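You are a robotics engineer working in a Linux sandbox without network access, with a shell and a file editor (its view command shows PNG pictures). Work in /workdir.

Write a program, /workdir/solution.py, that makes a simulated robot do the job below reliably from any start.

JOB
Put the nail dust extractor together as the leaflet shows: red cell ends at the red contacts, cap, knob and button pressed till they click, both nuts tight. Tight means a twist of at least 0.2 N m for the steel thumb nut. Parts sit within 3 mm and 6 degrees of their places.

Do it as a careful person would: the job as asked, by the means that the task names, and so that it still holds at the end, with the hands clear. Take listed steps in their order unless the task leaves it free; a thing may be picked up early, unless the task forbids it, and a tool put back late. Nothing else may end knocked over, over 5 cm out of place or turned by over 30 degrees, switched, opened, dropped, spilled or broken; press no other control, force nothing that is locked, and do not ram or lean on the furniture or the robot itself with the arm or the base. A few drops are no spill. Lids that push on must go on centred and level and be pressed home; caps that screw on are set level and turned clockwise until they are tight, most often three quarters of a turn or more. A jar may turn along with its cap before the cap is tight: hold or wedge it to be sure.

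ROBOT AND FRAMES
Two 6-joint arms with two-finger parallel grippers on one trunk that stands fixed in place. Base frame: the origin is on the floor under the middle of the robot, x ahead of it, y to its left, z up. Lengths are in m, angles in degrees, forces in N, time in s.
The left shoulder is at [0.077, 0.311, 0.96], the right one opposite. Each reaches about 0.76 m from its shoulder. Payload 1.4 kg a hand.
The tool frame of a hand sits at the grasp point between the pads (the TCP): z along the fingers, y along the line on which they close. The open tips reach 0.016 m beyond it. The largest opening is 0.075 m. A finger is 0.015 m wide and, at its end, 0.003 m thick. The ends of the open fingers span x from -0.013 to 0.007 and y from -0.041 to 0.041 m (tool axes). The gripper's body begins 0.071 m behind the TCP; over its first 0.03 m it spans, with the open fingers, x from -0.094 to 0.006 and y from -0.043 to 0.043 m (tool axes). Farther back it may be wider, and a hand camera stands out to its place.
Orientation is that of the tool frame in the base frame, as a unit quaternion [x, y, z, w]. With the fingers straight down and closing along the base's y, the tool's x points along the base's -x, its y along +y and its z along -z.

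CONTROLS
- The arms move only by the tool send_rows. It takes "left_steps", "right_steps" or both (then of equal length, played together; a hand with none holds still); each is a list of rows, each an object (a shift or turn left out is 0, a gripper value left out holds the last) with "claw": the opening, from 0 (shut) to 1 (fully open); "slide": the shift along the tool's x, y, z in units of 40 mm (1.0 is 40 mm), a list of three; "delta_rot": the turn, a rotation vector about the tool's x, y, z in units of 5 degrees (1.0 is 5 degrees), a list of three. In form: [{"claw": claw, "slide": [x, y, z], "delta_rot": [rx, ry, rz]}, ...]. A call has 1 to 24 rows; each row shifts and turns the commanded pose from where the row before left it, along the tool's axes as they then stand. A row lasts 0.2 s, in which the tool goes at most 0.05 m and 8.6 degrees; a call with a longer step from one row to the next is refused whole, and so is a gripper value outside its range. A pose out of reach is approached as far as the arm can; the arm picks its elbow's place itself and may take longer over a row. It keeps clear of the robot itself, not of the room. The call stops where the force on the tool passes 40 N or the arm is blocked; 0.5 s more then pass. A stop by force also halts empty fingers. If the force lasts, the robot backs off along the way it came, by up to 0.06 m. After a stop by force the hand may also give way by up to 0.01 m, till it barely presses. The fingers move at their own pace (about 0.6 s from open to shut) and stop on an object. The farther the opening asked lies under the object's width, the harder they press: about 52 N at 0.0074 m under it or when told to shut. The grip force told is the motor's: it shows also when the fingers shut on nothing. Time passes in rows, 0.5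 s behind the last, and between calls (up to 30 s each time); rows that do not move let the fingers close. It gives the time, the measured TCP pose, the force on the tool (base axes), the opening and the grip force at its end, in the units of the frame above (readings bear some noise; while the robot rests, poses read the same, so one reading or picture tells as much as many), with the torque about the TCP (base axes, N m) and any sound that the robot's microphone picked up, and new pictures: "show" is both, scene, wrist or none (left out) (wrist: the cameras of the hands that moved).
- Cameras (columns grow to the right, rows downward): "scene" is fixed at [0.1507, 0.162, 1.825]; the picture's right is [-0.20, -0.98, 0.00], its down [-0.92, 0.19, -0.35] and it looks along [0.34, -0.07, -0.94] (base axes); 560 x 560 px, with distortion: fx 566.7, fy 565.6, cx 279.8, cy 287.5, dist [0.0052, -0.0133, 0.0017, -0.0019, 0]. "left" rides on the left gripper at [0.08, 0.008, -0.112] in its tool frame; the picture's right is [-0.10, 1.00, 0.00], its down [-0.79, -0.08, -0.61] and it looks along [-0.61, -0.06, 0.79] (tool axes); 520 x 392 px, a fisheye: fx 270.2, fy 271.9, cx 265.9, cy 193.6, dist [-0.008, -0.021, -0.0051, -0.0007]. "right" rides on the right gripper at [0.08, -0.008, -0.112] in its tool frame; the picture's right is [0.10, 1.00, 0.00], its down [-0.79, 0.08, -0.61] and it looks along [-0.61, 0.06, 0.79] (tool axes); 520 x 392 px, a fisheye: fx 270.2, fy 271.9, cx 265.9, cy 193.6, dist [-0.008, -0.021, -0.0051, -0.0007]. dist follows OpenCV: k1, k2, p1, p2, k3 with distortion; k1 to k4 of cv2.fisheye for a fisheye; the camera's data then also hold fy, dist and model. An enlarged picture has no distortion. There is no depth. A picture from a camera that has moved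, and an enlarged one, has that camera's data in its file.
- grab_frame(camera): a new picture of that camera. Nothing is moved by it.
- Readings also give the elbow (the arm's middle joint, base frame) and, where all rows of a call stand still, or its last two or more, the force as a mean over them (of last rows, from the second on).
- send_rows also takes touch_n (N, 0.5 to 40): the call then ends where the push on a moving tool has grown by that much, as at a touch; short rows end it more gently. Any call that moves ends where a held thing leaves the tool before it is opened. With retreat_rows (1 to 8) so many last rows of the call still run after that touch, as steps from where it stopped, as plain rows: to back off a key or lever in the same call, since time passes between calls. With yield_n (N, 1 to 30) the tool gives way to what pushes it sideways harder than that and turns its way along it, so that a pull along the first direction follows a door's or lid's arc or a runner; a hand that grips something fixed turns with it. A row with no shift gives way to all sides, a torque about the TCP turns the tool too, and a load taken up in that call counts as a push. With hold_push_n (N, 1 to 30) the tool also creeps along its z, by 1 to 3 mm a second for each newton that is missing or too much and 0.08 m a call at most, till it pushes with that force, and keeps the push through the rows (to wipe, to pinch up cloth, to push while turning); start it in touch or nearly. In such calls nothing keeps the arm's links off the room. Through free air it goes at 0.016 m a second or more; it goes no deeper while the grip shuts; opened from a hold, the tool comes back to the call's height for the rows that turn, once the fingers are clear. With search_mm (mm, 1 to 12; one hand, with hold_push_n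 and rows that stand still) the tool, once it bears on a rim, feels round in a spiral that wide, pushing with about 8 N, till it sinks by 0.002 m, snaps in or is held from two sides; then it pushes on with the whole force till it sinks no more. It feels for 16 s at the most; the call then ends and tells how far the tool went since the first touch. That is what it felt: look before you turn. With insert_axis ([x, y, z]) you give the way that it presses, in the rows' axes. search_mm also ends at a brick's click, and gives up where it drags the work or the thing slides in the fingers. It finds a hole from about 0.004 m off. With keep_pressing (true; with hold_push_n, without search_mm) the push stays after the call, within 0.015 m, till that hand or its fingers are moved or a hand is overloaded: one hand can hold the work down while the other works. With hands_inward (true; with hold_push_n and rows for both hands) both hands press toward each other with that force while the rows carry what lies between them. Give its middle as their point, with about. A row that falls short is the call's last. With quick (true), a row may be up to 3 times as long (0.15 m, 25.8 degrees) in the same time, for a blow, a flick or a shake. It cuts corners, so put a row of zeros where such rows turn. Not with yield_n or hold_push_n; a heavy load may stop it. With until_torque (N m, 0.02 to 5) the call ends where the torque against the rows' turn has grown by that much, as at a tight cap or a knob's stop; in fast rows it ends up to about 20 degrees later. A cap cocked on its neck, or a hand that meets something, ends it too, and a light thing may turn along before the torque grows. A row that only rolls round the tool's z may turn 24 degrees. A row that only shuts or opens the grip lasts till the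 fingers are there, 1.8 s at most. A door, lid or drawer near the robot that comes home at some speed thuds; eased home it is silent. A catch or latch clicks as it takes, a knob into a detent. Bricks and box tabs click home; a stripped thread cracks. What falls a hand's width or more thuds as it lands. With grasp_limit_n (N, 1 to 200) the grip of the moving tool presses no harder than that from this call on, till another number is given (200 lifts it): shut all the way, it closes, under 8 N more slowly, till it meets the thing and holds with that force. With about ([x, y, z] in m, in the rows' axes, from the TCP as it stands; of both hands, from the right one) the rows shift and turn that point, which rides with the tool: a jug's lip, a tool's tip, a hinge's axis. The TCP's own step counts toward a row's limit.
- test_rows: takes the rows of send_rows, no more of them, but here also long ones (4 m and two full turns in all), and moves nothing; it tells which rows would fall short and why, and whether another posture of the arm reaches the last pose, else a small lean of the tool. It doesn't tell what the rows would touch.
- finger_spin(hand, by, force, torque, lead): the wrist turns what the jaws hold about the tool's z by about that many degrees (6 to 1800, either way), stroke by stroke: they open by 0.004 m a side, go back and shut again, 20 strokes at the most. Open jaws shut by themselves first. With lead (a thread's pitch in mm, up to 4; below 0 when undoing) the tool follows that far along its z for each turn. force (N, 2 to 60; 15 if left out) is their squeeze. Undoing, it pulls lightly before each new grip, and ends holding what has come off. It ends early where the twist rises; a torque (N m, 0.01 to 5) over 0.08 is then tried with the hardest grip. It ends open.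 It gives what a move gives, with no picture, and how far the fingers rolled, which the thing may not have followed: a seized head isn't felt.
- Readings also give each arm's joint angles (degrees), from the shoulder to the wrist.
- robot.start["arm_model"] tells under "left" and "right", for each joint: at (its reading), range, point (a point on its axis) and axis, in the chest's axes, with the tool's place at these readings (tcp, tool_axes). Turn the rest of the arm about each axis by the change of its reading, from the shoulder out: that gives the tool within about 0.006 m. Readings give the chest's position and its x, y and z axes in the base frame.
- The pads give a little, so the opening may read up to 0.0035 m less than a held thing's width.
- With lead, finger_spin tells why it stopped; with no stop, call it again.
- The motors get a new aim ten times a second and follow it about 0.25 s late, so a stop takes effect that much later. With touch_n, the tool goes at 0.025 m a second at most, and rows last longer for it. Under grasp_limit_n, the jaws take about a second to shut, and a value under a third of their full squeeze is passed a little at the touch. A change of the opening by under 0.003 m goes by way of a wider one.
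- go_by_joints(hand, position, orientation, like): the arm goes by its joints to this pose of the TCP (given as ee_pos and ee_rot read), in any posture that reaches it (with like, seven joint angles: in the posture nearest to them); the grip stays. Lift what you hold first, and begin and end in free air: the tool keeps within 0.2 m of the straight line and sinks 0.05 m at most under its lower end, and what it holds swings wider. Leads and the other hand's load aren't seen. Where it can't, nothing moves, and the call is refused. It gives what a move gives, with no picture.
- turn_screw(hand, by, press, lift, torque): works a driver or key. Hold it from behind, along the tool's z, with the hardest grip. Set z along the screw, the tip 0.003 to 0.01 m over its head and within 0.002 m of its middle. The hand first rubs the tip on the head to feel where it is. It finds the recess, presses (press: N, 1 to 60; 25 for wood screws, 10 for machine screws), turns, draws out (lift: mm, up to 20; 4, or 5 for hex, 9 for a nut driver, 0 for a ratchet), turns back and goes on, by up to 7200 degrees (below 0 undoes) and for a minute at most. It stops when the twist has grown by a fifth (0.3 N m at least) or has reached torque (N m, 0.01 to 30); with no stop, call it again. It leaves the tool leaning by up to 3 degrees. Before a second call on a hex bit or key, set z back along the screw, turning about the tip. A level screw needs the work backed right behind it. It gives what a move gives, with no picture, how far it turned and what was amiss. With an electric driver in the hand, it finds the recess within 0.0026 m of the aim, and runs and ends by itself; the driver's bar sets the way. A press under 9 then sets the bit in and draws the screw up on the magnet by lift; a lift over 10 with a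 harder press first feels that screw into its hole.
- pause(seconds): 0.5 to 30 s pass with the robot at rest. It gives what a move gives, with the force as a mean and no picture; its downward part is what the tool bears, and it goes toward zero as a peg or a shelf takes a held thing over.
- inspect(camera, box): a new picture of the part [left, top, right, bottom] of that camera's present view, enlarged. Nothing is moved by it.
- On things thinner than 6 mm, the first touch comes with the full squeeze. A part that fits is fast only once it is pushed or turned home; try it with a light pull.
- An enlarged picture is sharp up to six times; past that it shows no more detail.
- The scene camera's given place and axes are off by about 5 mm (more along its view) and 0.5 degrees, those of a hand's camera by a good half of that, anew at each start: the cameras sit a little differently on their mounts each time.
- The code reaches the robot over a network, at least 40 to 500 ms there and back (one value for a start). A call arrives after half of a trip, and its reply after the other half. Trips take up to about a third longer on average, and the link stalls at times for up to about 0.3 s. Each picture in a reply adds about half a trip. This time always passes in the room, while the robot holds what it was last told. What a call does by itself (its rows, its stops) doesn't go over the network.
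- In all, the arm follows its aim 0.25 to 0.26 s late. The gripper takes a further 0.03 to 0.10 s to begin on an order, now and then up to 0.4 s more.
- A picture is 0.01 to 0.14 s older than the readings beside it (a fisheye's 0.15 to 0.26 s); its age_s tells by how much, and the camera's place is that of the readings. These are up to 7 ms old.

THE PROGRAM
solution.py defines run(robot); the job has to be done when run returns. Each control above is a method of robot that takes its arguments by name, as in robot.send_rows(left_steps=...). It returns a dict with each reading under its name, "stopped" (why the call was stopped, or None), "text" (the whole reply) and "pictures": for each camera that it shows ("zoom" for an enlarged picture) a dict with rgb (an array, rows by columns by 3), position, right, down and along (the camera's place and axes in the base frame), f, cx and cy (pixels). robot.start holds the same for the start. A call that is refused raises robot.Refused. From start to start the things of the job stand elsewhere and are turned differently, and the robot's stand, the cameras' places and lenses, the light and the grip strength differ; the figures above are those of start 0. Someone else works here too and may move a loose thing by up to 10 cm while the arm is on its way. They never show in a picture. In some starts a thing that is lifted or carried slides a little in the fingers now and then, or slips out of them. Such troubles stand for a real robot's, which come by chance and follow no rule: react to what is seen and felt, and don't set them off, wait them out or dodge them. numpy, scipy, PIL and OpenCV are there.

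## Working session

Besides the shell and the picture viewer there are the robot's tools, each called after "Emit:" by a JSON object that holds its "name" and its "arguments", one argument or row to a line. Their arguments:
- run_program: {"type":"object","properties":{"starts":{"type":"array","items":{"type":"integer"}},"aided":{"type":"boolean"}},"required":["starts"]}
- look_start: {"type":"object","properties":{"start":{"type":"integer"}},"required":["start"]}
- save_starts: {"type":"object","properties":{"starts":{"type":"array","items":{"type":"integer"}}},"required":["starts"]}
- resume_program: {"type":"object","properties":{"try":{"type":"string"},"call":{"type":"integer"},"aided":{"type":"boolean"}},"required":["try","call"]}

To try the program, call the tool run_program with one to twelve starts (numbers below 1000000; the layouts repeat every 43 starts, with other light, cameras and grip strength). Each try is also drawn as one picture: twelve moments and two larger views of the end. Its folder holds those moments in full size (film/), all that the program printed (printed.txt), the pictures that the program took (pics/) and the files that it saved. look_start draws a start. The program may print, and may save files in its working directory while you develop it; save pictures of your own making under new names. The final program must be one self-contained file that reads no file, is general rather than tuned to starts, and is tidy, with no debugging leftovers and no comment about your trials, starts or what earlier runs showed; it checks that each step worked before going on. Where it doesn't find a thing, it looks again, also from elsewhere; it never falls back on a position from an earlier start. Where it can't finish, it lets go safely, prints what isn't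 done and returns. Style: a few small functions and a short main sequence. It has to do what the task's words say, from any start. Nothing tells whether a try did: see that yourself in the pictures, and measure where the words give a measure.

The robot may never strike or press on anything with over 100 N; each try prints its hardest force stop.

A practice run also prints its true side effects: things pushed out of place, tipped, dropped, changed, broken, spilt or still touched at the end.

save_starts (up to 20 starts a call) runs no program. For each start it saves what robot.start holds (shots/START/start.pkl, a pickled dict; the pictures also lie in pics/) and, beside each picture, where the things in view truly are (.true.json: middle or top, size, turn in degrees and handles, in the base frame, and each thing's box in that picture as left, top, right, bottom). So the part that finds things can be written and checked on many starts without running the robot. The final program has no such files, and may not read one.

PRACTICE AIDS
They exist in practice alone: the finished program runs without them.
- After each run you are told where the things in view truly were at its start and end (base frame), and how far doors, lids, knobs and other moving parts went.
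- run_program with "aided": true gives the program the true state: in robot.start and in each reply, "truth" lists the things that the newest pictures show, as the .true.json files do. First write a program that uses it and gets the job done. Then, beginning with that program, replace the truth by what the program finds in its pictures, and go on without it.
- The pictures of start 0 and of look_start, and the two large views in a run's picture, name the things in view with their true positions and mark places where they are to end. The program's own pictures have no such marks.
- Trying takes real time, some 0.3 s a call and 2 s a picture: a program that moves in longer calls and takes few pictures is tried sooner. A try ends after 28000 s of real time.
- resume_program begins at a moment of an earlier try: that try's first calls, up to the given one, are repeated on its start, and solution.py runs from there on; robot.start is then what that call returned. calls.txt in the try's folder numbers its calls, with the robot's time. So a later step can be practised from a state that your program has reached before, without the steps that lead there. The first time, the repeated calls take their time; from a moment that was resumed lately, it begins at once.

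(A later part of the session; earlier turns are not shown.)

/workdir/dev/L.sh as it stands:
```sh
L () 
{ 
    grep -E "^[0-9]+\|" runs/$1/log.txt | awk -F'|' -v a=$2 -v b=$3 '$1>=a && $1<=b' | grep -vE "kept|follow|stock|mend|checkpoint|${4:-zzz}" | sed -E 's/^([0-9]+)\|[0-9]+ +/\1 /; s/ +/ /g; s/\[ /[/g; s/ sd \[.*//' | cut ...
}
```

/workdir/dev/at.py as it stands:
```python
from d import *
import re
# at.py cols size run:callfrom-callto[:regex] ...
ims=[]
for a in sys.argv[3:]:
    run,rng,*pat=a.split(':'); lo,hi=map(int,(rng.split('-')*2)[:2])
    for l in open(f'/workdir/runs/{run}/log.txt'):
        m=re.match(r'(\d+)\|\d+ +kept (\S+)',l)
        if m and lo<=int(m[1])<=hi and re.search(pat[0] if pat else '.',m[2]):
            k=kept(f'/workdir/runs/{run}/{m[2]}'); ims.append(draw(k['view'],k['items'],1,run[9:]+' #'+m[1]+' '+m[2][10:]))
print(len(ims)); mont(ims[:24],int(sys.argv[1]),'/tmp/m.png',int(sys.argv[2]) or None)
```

```bash
cd /workdir; . dev/L.sh; W=140 L 021_start14 735 800 'sink|TEXT|TRUTH [^s]|housing|  seat' | head -60; cd dev; python at.py 6 300 021_start14:740-800:'seat$|missed' 021_start12:1310-1380:'seat$|missed'
```

```text
735 TRUTH steel thumb nut (0.407, -0.065, 0.779) 21.00 1 
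735 study_hold nut 0.64 [0.47 -0.64 -0.85 -0.85 -0.44 0. ] shown 0.79
738 TRUTH steel thumb nut (0.506, 0.146, 0.879) 82.00 1 
738 study_hold nut 0.63 [-0.2 -0.06 0.22 0.01 -0.07 -0. ] shown 0.79
741 TRUTH steel thumb nut (0.509, 0.143, 0.865) 82.00 1 
742 seat 0.60 [-0.97 1.26 -0.89 -0.01 0.12 -0.02]
742 guide 0.60 [-0.05 -0.54 0. 0. -0. -0.07]
746 TRUTH steel thumb nut (0.507, 0.144, 0.865) 82.00 1 
747 seat 0.60 [-1.19 1.06 -1.05 0.02 0.11 0.02]
747 guide 0.71 [-0.15 -0.47 0. 0. -0. -0.04]
749 at [-0.74 -0. 11.82 -0.02 0.7 -0.01]
750 push 6 [-0.24 0.35 -1.39 0.16 0.1 -0.05] [1.0, -0.5, 8.1]
751 at [-0.83 -0.12 11.73 -0. 0.71 -0.07]
752 push 12 [-0.5 0.31 -2.27 0.22 0.2 -0.01] [0.0, 0.4, 13.3]
753 at [-0.89 -0.04 11.58 0.01 0.74 -0.07]
753 at [-0.89 -0.04 11.58 0.01 0.74 -0.07]
754 twist 135 20 False [0.3 2.43 0.54 -0.09 0.22 -134.6 ] M [0.03, -0.14, -0.03] [-0.15, -0.05, 0.13] F [11.4, -4.6, 2.2] 23.10
756 TRUTH steel thumb nut (0.508, 0.147, 0.856) -53.00 1 
756 study_hold nut 0.62 [0.41 0.53 0.75 -0.03 -0.13 -0. ] shown 0.79
756 at [0.18 1.51 12.29 0.95 0.16 -134.95]
757 at [0.18 1.51 12.29 0.95 0.16 -134.95]
759 TRUTH steel thumb nut (0.506, 0.147, 0.869) -53.00 1 
759 study_hold nut 0.62 [0.25 0.39 0.59 -0.02 0.12 0. ] shown 0.79
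762 TRUTH steel thumb nut (0.51, 0.147, 0.861) -53.00 1 
763 seat 0.63 [-0.3 -1.21 -0.17 -0.35 0.07 -0.08]
763 guide 0.00 [0. 0. 0. 0. 0. 0.]
765 TRUTH steel thumb nut (0.509, 0.146, 0.861) -53.00 1 
766 seat 0.61 [-0.69 -1.19 -0.48 -0.31 -0.14 -0.01]
766 guide 0.00 [0. 0. 0. 0. 0. 0.]
768 at [0.03 0.6 12.3 -0.15 0.38 0.03]
769 push 6 [-0.88 -0.11 -1.39 -0.02 0.25 -0.01] [2.2, -0.7, 8.7]
770 at [-0.07 0.24 12.22 -0.16 0.39 0.01]
771 push 12 [-1.13 0.27 -2.3 0.04 0.38 0.01] [-0.7, -0.4, 14.1]
772 at [0.01 0.16 12.13 -0.16 0.38 0. ]
772 at [0.01 0.16 12.13 -0.16 0.38 0. ]
773 twist 135 2 False [-2.51 3.27 -0.28 0.44 0.69 -13.31] M [0.02, -0.05, -0.04] [-0.15, -0.06, 0.11] F [-5.4, 0.9, 1.0] 23.10
775 TRUTH steel thumb nut (0.507, 0.147, 0.856) -66.00 0 
775 study_hold nut 0.61 [0.36 0.3 0.52 -0.04 -0.06 0. ] shown 0.79
775 at [-1.94 2.06 12.25 0.06 0.81 -13.36]
776 at [-1.94 2.06 12.25 0.06 0.81 -13.36]
778 TRUTH steel thumb nut (0.506, 0.147, 0.87) -66.00 1 
778 study_hold nut 0.61 [0.32 0.34 0.55 0.1 0.18 -0. ] shown 0.79
781 TRUTH steel thumb nut (0.51, 0.145, 0.863) -66.00 1 
782 seat 0.63 [0.55 -0.47 -0.27 -0.35 -0.14 0.13]
782 guide 0.76 [0.12 -0.53 0.01 0. -0. -0.13]
785 TRUTH steel thumb nut (0.51, 0.144, 0.863) -66.00 1 
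786 seat 0.62 [0.24 -0.91 -0.5 -0.28 0.01 0.08]
786 guide 0.75 [-0.05 -0.51 0.01 0. -0. -0.07]
791 seat 0.62 [-0.18 -1.07 -0.77 -0.23 -0.03 0.06]
791 guide 0.76 [0.03 -0.55 0.01 0. -0. -0.1 ]
793 at [-1.43 -0.34 8.43 0.23 0.44 0.03]
793 at [-1.43 -0.34 8.43 0.23 0.44 0.03]
793 at [-1.43 -0.34 8.43 0.23 0.44 0.03]
794 push 5 [-1.27 -0.42 -4.57 -0.08 0.45 0.05] [-1.2, 0.4, 3.8]
795 at [-1.21 -1.2 5.04 0.16 0.49 0. ]
795 twist 135 0 False [0. 0. 0. 0. 0. 0.] M [-0.08, -0.08, -0.01] [-0.08, -0.08, -0.01] F [5.4, -2.1, 3.2] 23.10
797 TRUTH steel thumb nut (0.508, 0.144, 0.849) -66.00 0 
797 study_hold nut 0.65 [0.49 0.39 0.65 -0. -0.2 0. ] shown 0.79
797 at [-1.06 -1.01 5.2 0.14 0.3 0.02]
17
```

View /tmp/m.png

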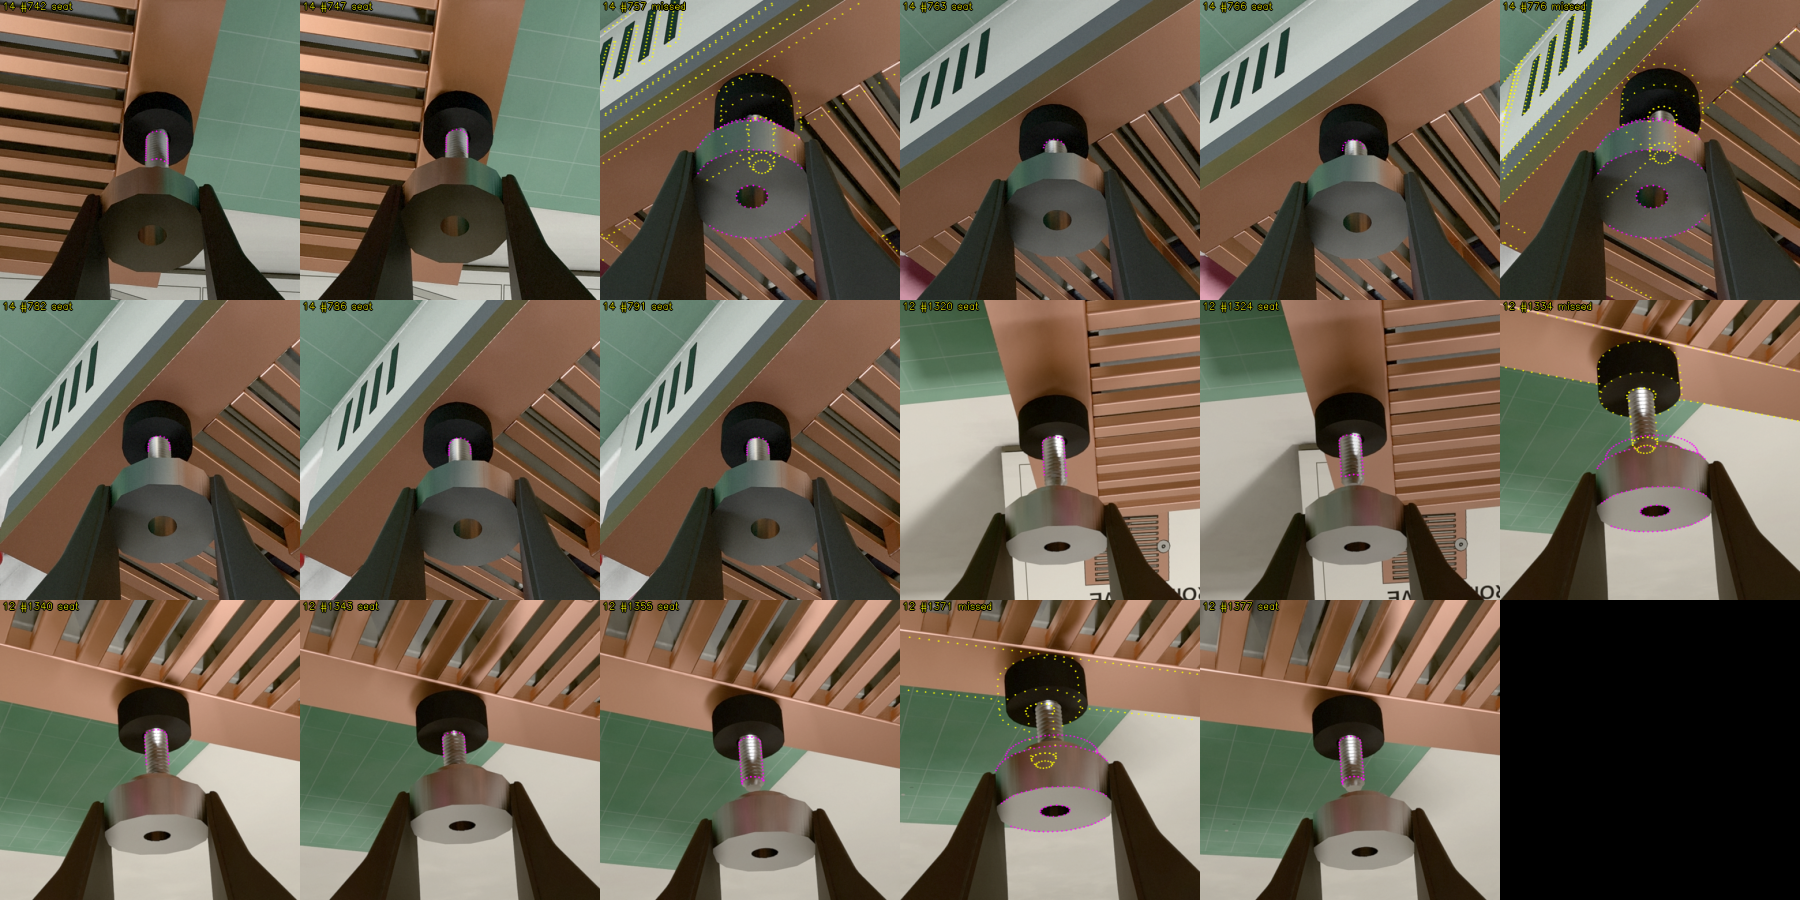

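```bash
cd /workdir; wc -l src/*.py; cat src/h_fit.py src/i_nut.py src/z_main.py
```

```text
   154 src/a_geometry.py
    61 src/ab_dbg.py
   237 src/b_vision.py
   176 src/c_models.py
   120 src/cb_find.py
   285 src/d_arm.py
   224 src/e_bench.py
   276 src/f_plan.py
   175 src/g_move.py
   152 src/h_fit.py
    94 src/i_nut.py
   105 src/z_main.py
  2059 total
# ---------------------------------------------------------------- fitting parts

PECKS = [(0, 0), (0, 0), (1.3, 0), (-1.3, 0), (2.5, 0), (0.5, 1.2), (0.5, -1.2), (-2.5, 0)]  # mm along and across the sight
THREAD = 5.5 * MM  # how far over its seat a nut stands when it has just taken
LEDGE = 78.7 * MM  # just over the frame's middle bar


def wide_view(bench, arm, blockers=()):
    view = arm.look(apply(bench.housing, np.array([0, 0, 0.04])), 0.13)
    view.blockers += blockers
    return view


def study_housing(bench, arm, blockers=()):
    """The housing's pose as this hand finds it here, even if it has been moved."""
    view = wide_view(bench, arm, blockers)
    housing = sight_housing(bench, arm, view)
    if housing is None:
        bench.calibration.loosen(40, 8)
        housing = sight_housing(bench, arm, view)
    if housing is None:
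        raise Trouble("the housing is not seen")
    return housing


def shift_housing(bench, plan):
    arm = plan.arm
    arm.travel(raised(plan.pick, 0.1))
    plan.part.pose = study_housing(bench, arm)
    try:
        shove(plan)
    finally:
        bench.calibration.housing = plan.part.pose
        bench.calibration.loosen(15, 8)
    arm.travel(viewpoint(arm, plan.end[:3, 3], 0.3, default=raised(arm.pose, 0.08)))
    study_housing(bench, arm)


def study_seat(bench, arm, step, housing):
    """Finds the seat in a picture of the whole housing and a close one."""
    wide = wide_view(bench, arm, [(step.kind.shape, arm.pose @ arm.held)])
    close = arm.look(raised(housing @ step.seat, step.entry * MM / 2)[:3, 3], step.kind.shape.radius + 0.025)
    close.blockers = wide.blockers
    seen = fit(bench.shape, housing, [wide, close], spread(2, 0.3), (7, 3.5, 2, 1.3))
    note("seat", seen.support, offset(seen.pose @ step.seat, housing @ step.seat) * U); keep("seat wide", wide, [(bench.shape, seen.pose)]); first = seen.pose  # dbg
    if step.guide:
        seen = fit(step.guide, seen.pose, [close], spread([0.45, 0.45, 0.05], [0.02, 0.02, 0.3]), (5, 2.5, 1.5))
        note("guide", seen.support, offset(seen.pose @ step.seat, first @ step.seat) * U)  # dbg
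    keep("seat", close, [(step.guide or bench.shape, seen.pose), (step.kind.shape, arm.pose @ arm.held)])  # dbg
    return nearest_turn(step.kind, seen.pose @ step.seat, arm.pose @ arm.held)


def line_up(bench, arm, step, housing, peck):
    """Brings the part to just over its seat; gives that and the shoulder's turn down to the entry."""
    seat = nearest_turn(step.kind, housing @ step.seat, arm.pose @ arm.held)
    sight = unit((seat - arm.pose @ arm.mount)[:3, 3] * [1, 1, 0])
    shift = frame((peck[0] * sight + peck[1] * np.cross([0, 0, 1], sight) + [0, 0, step.entry]) * MM)
    hover(arm, shift @ seat @ inv(arm.held))
    for _ in range(3):
        seat, before = study_seat(bench, arm, step, housing), arm.q
        angle = arm.mend(shift @ seat @ inv(arm.held), arm.held[:3, 3], 0.5 * MM)
        if arm.q is before:
            break
    return seat, angle


def height_over(arm, seat):
    """How many mm the part in the hand stands over its seat."""
    note("   at", offset(arm.pose @ arm.held, seat) * U)  # dbg
    return (arm.pose @ arm.held - seat)[2, 3] / MM


def enter(arm, step, seat, angle):
    """Lowers the part by that turn of the shoulder and on into what guides it; False if it bears on that."""
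    arm.sink(angle + arm.swing(4 * MM))
    for force in 6, 12:
        if height_over(arm, seat) > step.entry - 3:
            arm.push(arm.held[:3, 3], force)
    return height_over(arm, seat) < step.entry - 3


def press_in(bench, plan, step, seat, angle):
    """Lowers the part into its seat and presses it home; False if it doesn't go in."""
    arm, point = plan.arm, plan.arm.held[:3, 3]
    if not enter(arm, step, seat, angle):
        return False
    arm.play(arm.lead(arm.line(arm.pose, seat @ inv(arm.held), 0.004)))
    arm.rest()
    for force in (10, 18, 28) if step.clicks else (6, 11):
        arm.push(point, force)
        if arm.clicks > 0 if step.clicks else height_over(arm, seat) < 2.5:
            step.clicks and height_over(arm, seat)  # dbg
            return True
    return False


def hold_over(bench, plan, step, seat, angle):
    """Lowers a filter as far as the fingers fit, to be dropped into its pocket from there."""
    arm = plan.arm
    tips = apply(step.seat @ inv(arm.held), gripper_shape(round(plan.width)).points)[:, 2].min()
    arm.sink(angle - arm.swing(LEDGE - tips - step.entry * MM))
    settle(arm, raised(seat, LEDGE - tips) @ inv(arm.held), arm.held[:3, 3])
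    height_over(arm, seat)  # dbg
    return True


def start_thread(bench, plan, step, seat, angle):
    """Lowers a nut over the tip of its stud and turns it under a light push; False if it doesn't take."""
    arm = plan.arm
    if enter(arm, step, seat, angle):
        arm.push(arm.held[:3, 3], 5)
    height_over(arm, seat)  # dbg
    twist(arm, arm.held[:3, 3], plan.goal.runs(plan.way)[0].span, 0.25)
    study_hold(bench, plan)
    return height_over(arm, seat) < step.entry - 4 and norm((arm.pose @ arm.held - seat)[:2, 3]) < 4 * MM


def insert(bench, plan, step):
    """Takes the part in the hand to its seat, trying round about it till it goes in."""
    arm, kind, seat = plan.arm, step.kind, raised(plan.put @ inv(plan.hold), -step.drop * MM)
    finish, arm.clicks = {FILTER: hold_over, NUT: start_thread}.get(kind, press_in), 0
    arm.travel(raised(seat, (step.entry + 25) * MM) @ inv(arm.held), bench.headroom(arm, seat @ inv(arm.held)))
    for peck in PECKS:
        study_hold(bench, plan)
        housing = study_housing(bench, arm, [(kind.shape, arm.pose @ arm.held)])
        seat, angle = line_up(bench, arm, step, housing, peck)
        if finish(bench, plan, step, seat, angle):
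            return
        keep("missed", arm.look(apply(arm.pose, arm.held[:3, 3]), kind.shape.radius + 0.02), [(kind.shape, arm.pose @ arm.held), (bench.shape, housing)])  # dbg
        arm.go(raised(arm.pose, (step.entry + 14 - height_over(arm, seat)) * MM), 0.008)
    raise Trouble(f"the {kind.name} does not go in")


def check_seat(bench, arm, part, step):
    """Looks at a part that has been left at its seat, and notes it as fitted unless it lies high or askew."""
    kind = step.kind
    arm.set_grip(WIDEST)
    housing = study_housing(bench, arm, [(kind.shape, part.pose)])
    seat = raised(nearest_turn(kind, housing @ step.seat, part.pose), THREAD if kind is NUT else 0)
    view = close_up(arm, kind, seat, [(bench.shape, housing)])
    turns = [seat @ spot(yaw=yaw) for yaw in ((0, 13, 26, 39) if kind is FAN else (0,))]
    firm = spread([1, 1, 1.5 if kind is NUT else 0.15], [0.08, 0.08, 5 if kind is FAN else 1])
    seated = refine(kind, turns, view, firm, slide=0, enough=1)
    free = refine(kind, [raised(seated.pose, height * MM) for height in (0, 4, 8)], view, spread([1.5, 1.5, 3], 4), 8, enough=1)
    astray = norm(apply(free.pose, kind.shape.points) - apply(seated.pose, kind.shape.points), axis=1).max()
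    note("rise", astray / MM, seated.support, free.support)  # dbg
    if seated.support < 0.33 or (astray > 3 * MM and seated.support < 0.78 * free.support):
        part.pose = free.pose
    else:
        bench.loose.remove(part)
        yaw = yaw_of(inv(housing @ step.seat) @ seated.pose) / DEG if kind is FAN else 0
        bench.set_placed({**bench.placed, step: step.seat @ spot(yaw=yaw)})
# ---------------------------------------------------------------- the nuts

Run = namedtuple("Run", "cost start opening span")


class Strokes(Holds):
    """The holds on a nut from which the hand can turn it clockwise."""

    def runs(self, way):
        """The options for a way to hold it, with the degrees through which the hand can turn from there; the best first."""
        options, hold, runs = list(self.options(way)), hold_pose(self.kind, *way[1:]), []
        limit = min([cost for cost, _, _ in options], default=0) + 2.5
        turns = {round(yaw_of(inv(self.pose) @ option[1] @ inv(hold)) / DEG / 15) % ROUND: option
                 for option in options if option[0] < limit}
        for turn, (cost, T, opening) in turns.items():
            span = 15 * next(k for k in range(ROUND) if k == 12 or (turn - k - 1) % ROUND not in turns)
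            runs += [Run(cost + 120 / span, T, opening, span)] if span else []
        return sorted(runs, key=lambda run: run.cost)

    def best(self, way):
        if way not in self.known:
            self.known[way] = (self.runs(way) + [(np.inf, None, None)])[0][:3]
        return self.known[way]

    def longest(self):
        """The arm and the run that serve best for many strokes."""
        runs = [(run.span - 20 * run.cost - abs(way[2]) / 3, way[0], run)
                for way in sorted(self.ways, key=self.floor)[:20] for run in self.runs(way)]
        if not runs:
            raise Trouble("a nut is out of reach")
        return max(runs, key=lambda run: run[0])[1:]


def arc(arm, start, centre, angle, pace=7):
    """Joint angles that turn the tool clockwise about an upright axis, by pace degrees a row, while it can follow."""
    poses = [frame(centre) @ spot(yaw=-yaw) @ frame(-centre) @ start for yaw in between(0, angle, int(abs(angle) / pace) + 1)]
    return [q for q, _ in takewhile(lambda joints: joints[1] > 2 * DEG, map(arm.joints, poses))]


def twist(arm, point, angle, torque, pace=7):
    """Turns the nut at a point of the tool, pushing it lightly down; True if it resists with that torque."""
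    path = arc(arm, arm.pose, apply(arm.pose, point), angle, pace)
    aims = [aim + arm.give(q, 3.5, point) for aim, q in zip(arm.lead(path), path)]
    before, moment = arm.pose @ frame(point), arm.reading[arm.side + "_moment"]  # dbg
    with suppress(Trouble):
        arm.play(aims + aims[-1:], until_torque=torque)
    resists = "torque" in (arm.halted or "")
    note("  twist", angle, len(path), resists, offset(arm.pose @ frame(point), before) * U, "M", moment, arm.reading[arm.side + "_moment"], "F", arm.reading[arm.side + "_contact_force"], arm.opening)  # dbg
    arm.rest()
    return resists


def stroke(bench, arm, step, hold, span, firm):
    """Swings the open hand back, takes the nut afresh and turns it; True if it resists."""
    seat = bench.housing @ step.seat
    back = (yaw_of(seat @ hold @ inv(arm.pose)) / DEG + 60) % 360 - 60
    arm.follow(arc(arm, seat @ hold, seat[:3, 3], back)[::-1] + [arm.leaning(seat @ hold)] * 2)
    sight_housing(bench, arm, wide_view(bench, arm))
    note("stroke", firm, "hand", offset(arm.pose, bench.housing @ step.seat @ hold) * U)  # dbg
    if norm((bench.housing @ step.seat @ hold - arm.pose)[:3, 3]) > 5 * MM:
        settle(arm, bench.housing @ step.seat @ hold, inv(hold)[:3, 3])
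    arm.set_grip(0, grasp_limit_n=40 if firm else 20)
    if abs(arm.opening - 24.5) > 3:
        raise Trouble("the fingers have missed the nut")
    point = (inv(arm.pose) @ bench.housing @ step.seat)[:3, 3] * [1, 0, 1]
    return twist(arm, point, 20, 0.28, 1.2) if firm else twist(arm, point, span, 0.15)


def tighten(bench, step):
    """Turns a nut in light strokes till it resists; True once it also withstands a slow, firm one."""
    note("===== tighten")  # dbg
    strokes = Strokes(bench, Part(NUT, step.seat), bench.housing @ step.seat, seated=True)
    arm, run = strokes.longest()
    note("plan strokes", arm.side, run.cost, run.span, "tilt", 180 - tilt_of(run.start) / DEG)  # dbg
    hold, firm, misses = inv(strokes.pose) @ raised(run.start, -1.5 * MM), False, 0
    bench.make_room(arm)
    arm.set_grip(48)
    for count in range(3200 // run.span + 10):
        try:
            if misses or not count:
                arm.travel(raised(bench.housing @ step.seat, 0.04) @ hold)
                arm.go(raised(study_housing(bench, arm) @ step.seat, 0.01) @ hold, 0.008)
            resists, misses = stroke(bench, arm, step, hold, run.span, firm), 0
        except Trouble as trouble:
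            note("TROUBLE", trouble)  # dbg
            resists, misses = False, misses + 1
        arm.set_grip(48, grasp_limit_n=200)
        if resists or misses:
            arm.withdraw(0.05 if firm or misses else 0.015)
        if resists and firm or misses == 3:
            return resists
        firm = resists
    arm.withdraw(0.05)
    return False
# ---------------------------------------------------------------- the job

def next_move(bench, step):
    """The handiest move that takes a part to the step's seat, or to where it can be taken there from."""
    parts, seat = [part for part in bench.loose if part.kind is step.kind], bench.housing @ step.seat
    parts = [part for part in parts if part.overlaps(*bench.assembly)] or parts
    if not parts:
        return Plan(np.inf)
    if step.drop and norm(parts[0].place - seat[:3, 3]) < 0.015 and len(bench.mishaps) % 4 < 3:
        plan = plan_nudge(bench, parts[0], nearest_turn(step.kind, seat, parts[0].pose))
        if plan.cost < np.inf:
            return plan
    goal = (Strokes if step.kind is NUT else Holds)(bench, parts[0], raised(seat, step.drop * MM), seated=True)
    sources = [Holds(bench, part, part.pose) for part in parts]
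    plan = min((plan_move(source, goal) for source in sources), key=lambda p: p.cost)
    if plan.cost > 6:
        plan = min([plan] + [plan_rest(source, goal) for source in sources], key=lambda p: p.cost)
    if plan.cost > 12 and goal.least < np.inf:
        sources = [source for part in parts for source in skew_holds(bench, part)]
        plan = min([plan] + [plan_move(source, goal) for source in sources], key=lambda p: p.cost)
        if plan.cost > 12:
            plan = min([plan] + [plan_rest(source, goal) for source in sources], key=lambda p: p.cost)
    if plan.cost > 16 and goal.least < np.inf:
        plan = min([plan] + [plan_shove(bench, part) for part in parts], key=lambda p: p.cost)
    return plan if plan.cost < 25 else min(plan, plan_shift(bench, step, parts), key=lambda p: p.cost)


def carry_out(bench, plan, step):
    note("plan", step.kind.name, plan.arm.side, plan.action, "cost", plan.cost, "tilt", 180 - tilt_of(plan.hold) / DEG, plan.width, plan.opening, plan.release, (plan.arm.joints(plan.pick)[0] / DEG).round(), (plan.arm.joints(plan.put)[0] / DEG).round())  # dbg
    bench.make_room(plan.arm)
    if plan.part.kind not in KINDS:
        return shift_housing(bench, plan)
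    if not close_in(bench, plan):
        return bench.mishaps.append((plan.pick, min(0.5 * len(bench.mishaps), 3)))
    if plan.action in ("shove", "nudge"):
        shove(plan)
    elif plan.action == "rest":
        pick_up(bench, plan)
        put_down(bench, plan, plan.put @ inv(plan.hold), plan.release)
    else:
        pick_up(bench, plan)
        insert(bench, plan, step)
        let_go(bench, plan, plan.release)
    if plan.action in ("seat", "nudge"):
        bench.mishaps.append((plan.put, 3))
        check_seat(bench, plan.arm, plan.part, step)


def recover(bench, plan):
    """After a mishap the part goes back to where it lay, if it is still in the hand."""
    arm = plan.arm
    bench.mishaps.append((min(plan.pick, plan.put, key=lambda T: norm((T - arm.pose)[:3, 3])), 3))
    for _ in range(3):
        with suppress(Trouble):
            arm.send([{}] * 2)
            if arm.load and arm.opening > plan.width / 2:
                arm.withdraw(0.03)
                return put_down(bench, plan, plan.part.pose, plan.opening)
            if arm.load and norm((plan.pick - arm.pose)[:2, 3]) < 0.03:
                bench.loose.append(plan.part)
            arm.load = None
            arm.set_grip(max(plan.opening, arm.opening))
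            return arm.withdraw(0.05)
    raise Trouble(f"the {arm.side} arm is stuck")


def fit_step(bench, step):
    """Finds, moves and checks a part till it sits in the step's seat."""
    note("=====", step.kind.name); checkpoint(bench, step)  # dbg
    bench.mishaps, surveys = [], bench.surveys
    for _ in range(20):
        plan = next_move(bench, step)
        if plan.cost == np.inf and bench.surveys > surveys + 2:
            raise Trouble(f"no {step.kind.name} is found within reach")
        try:
            take_stock(bench) if plan.cost == np.inf else carry_out(bench, plan, step)
        except Trouble as trouble:
            note("TROUBLE", trouble)  # dbg
            if plan.arm is None:
                raise
            recover(bench, plan)
        if step in bench.placed and (step.kind is not NUT or tighten(bench, step)):
            return
        if step in bench.placed:
            bench.loose.append(Part(NUT, raised(bench.housing @ step.seat, THREAD)))
            bench.set_placed({other: T for other, T in bench.placed.items() if other is not step})
    raise Trouble(f"the {step.kind.name} could not be fitted")


def run(robot):
    LOG["robot"] = robot  # dbg
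    try:  # dbg
        bench = resumed(robot)  # dbg
        if bench is None:  # dbg
            bench = Bench(robot)
            set_up(bench)
        for step in STEPS:
            if wanted(step):
                try:
                    if step not in bench.placed: fit_step(bench, step)  # dbg
                except Trouble as t: note("GIVEN UP", t); break  # dbg
        bench.make_room(None)
        note("DONE")  # dbg
    except SystemExit: pass  # dbg
    except Exception: import traceback; note(traceback.format_exc()[-1500:]); print("EXC")  # dbg
```

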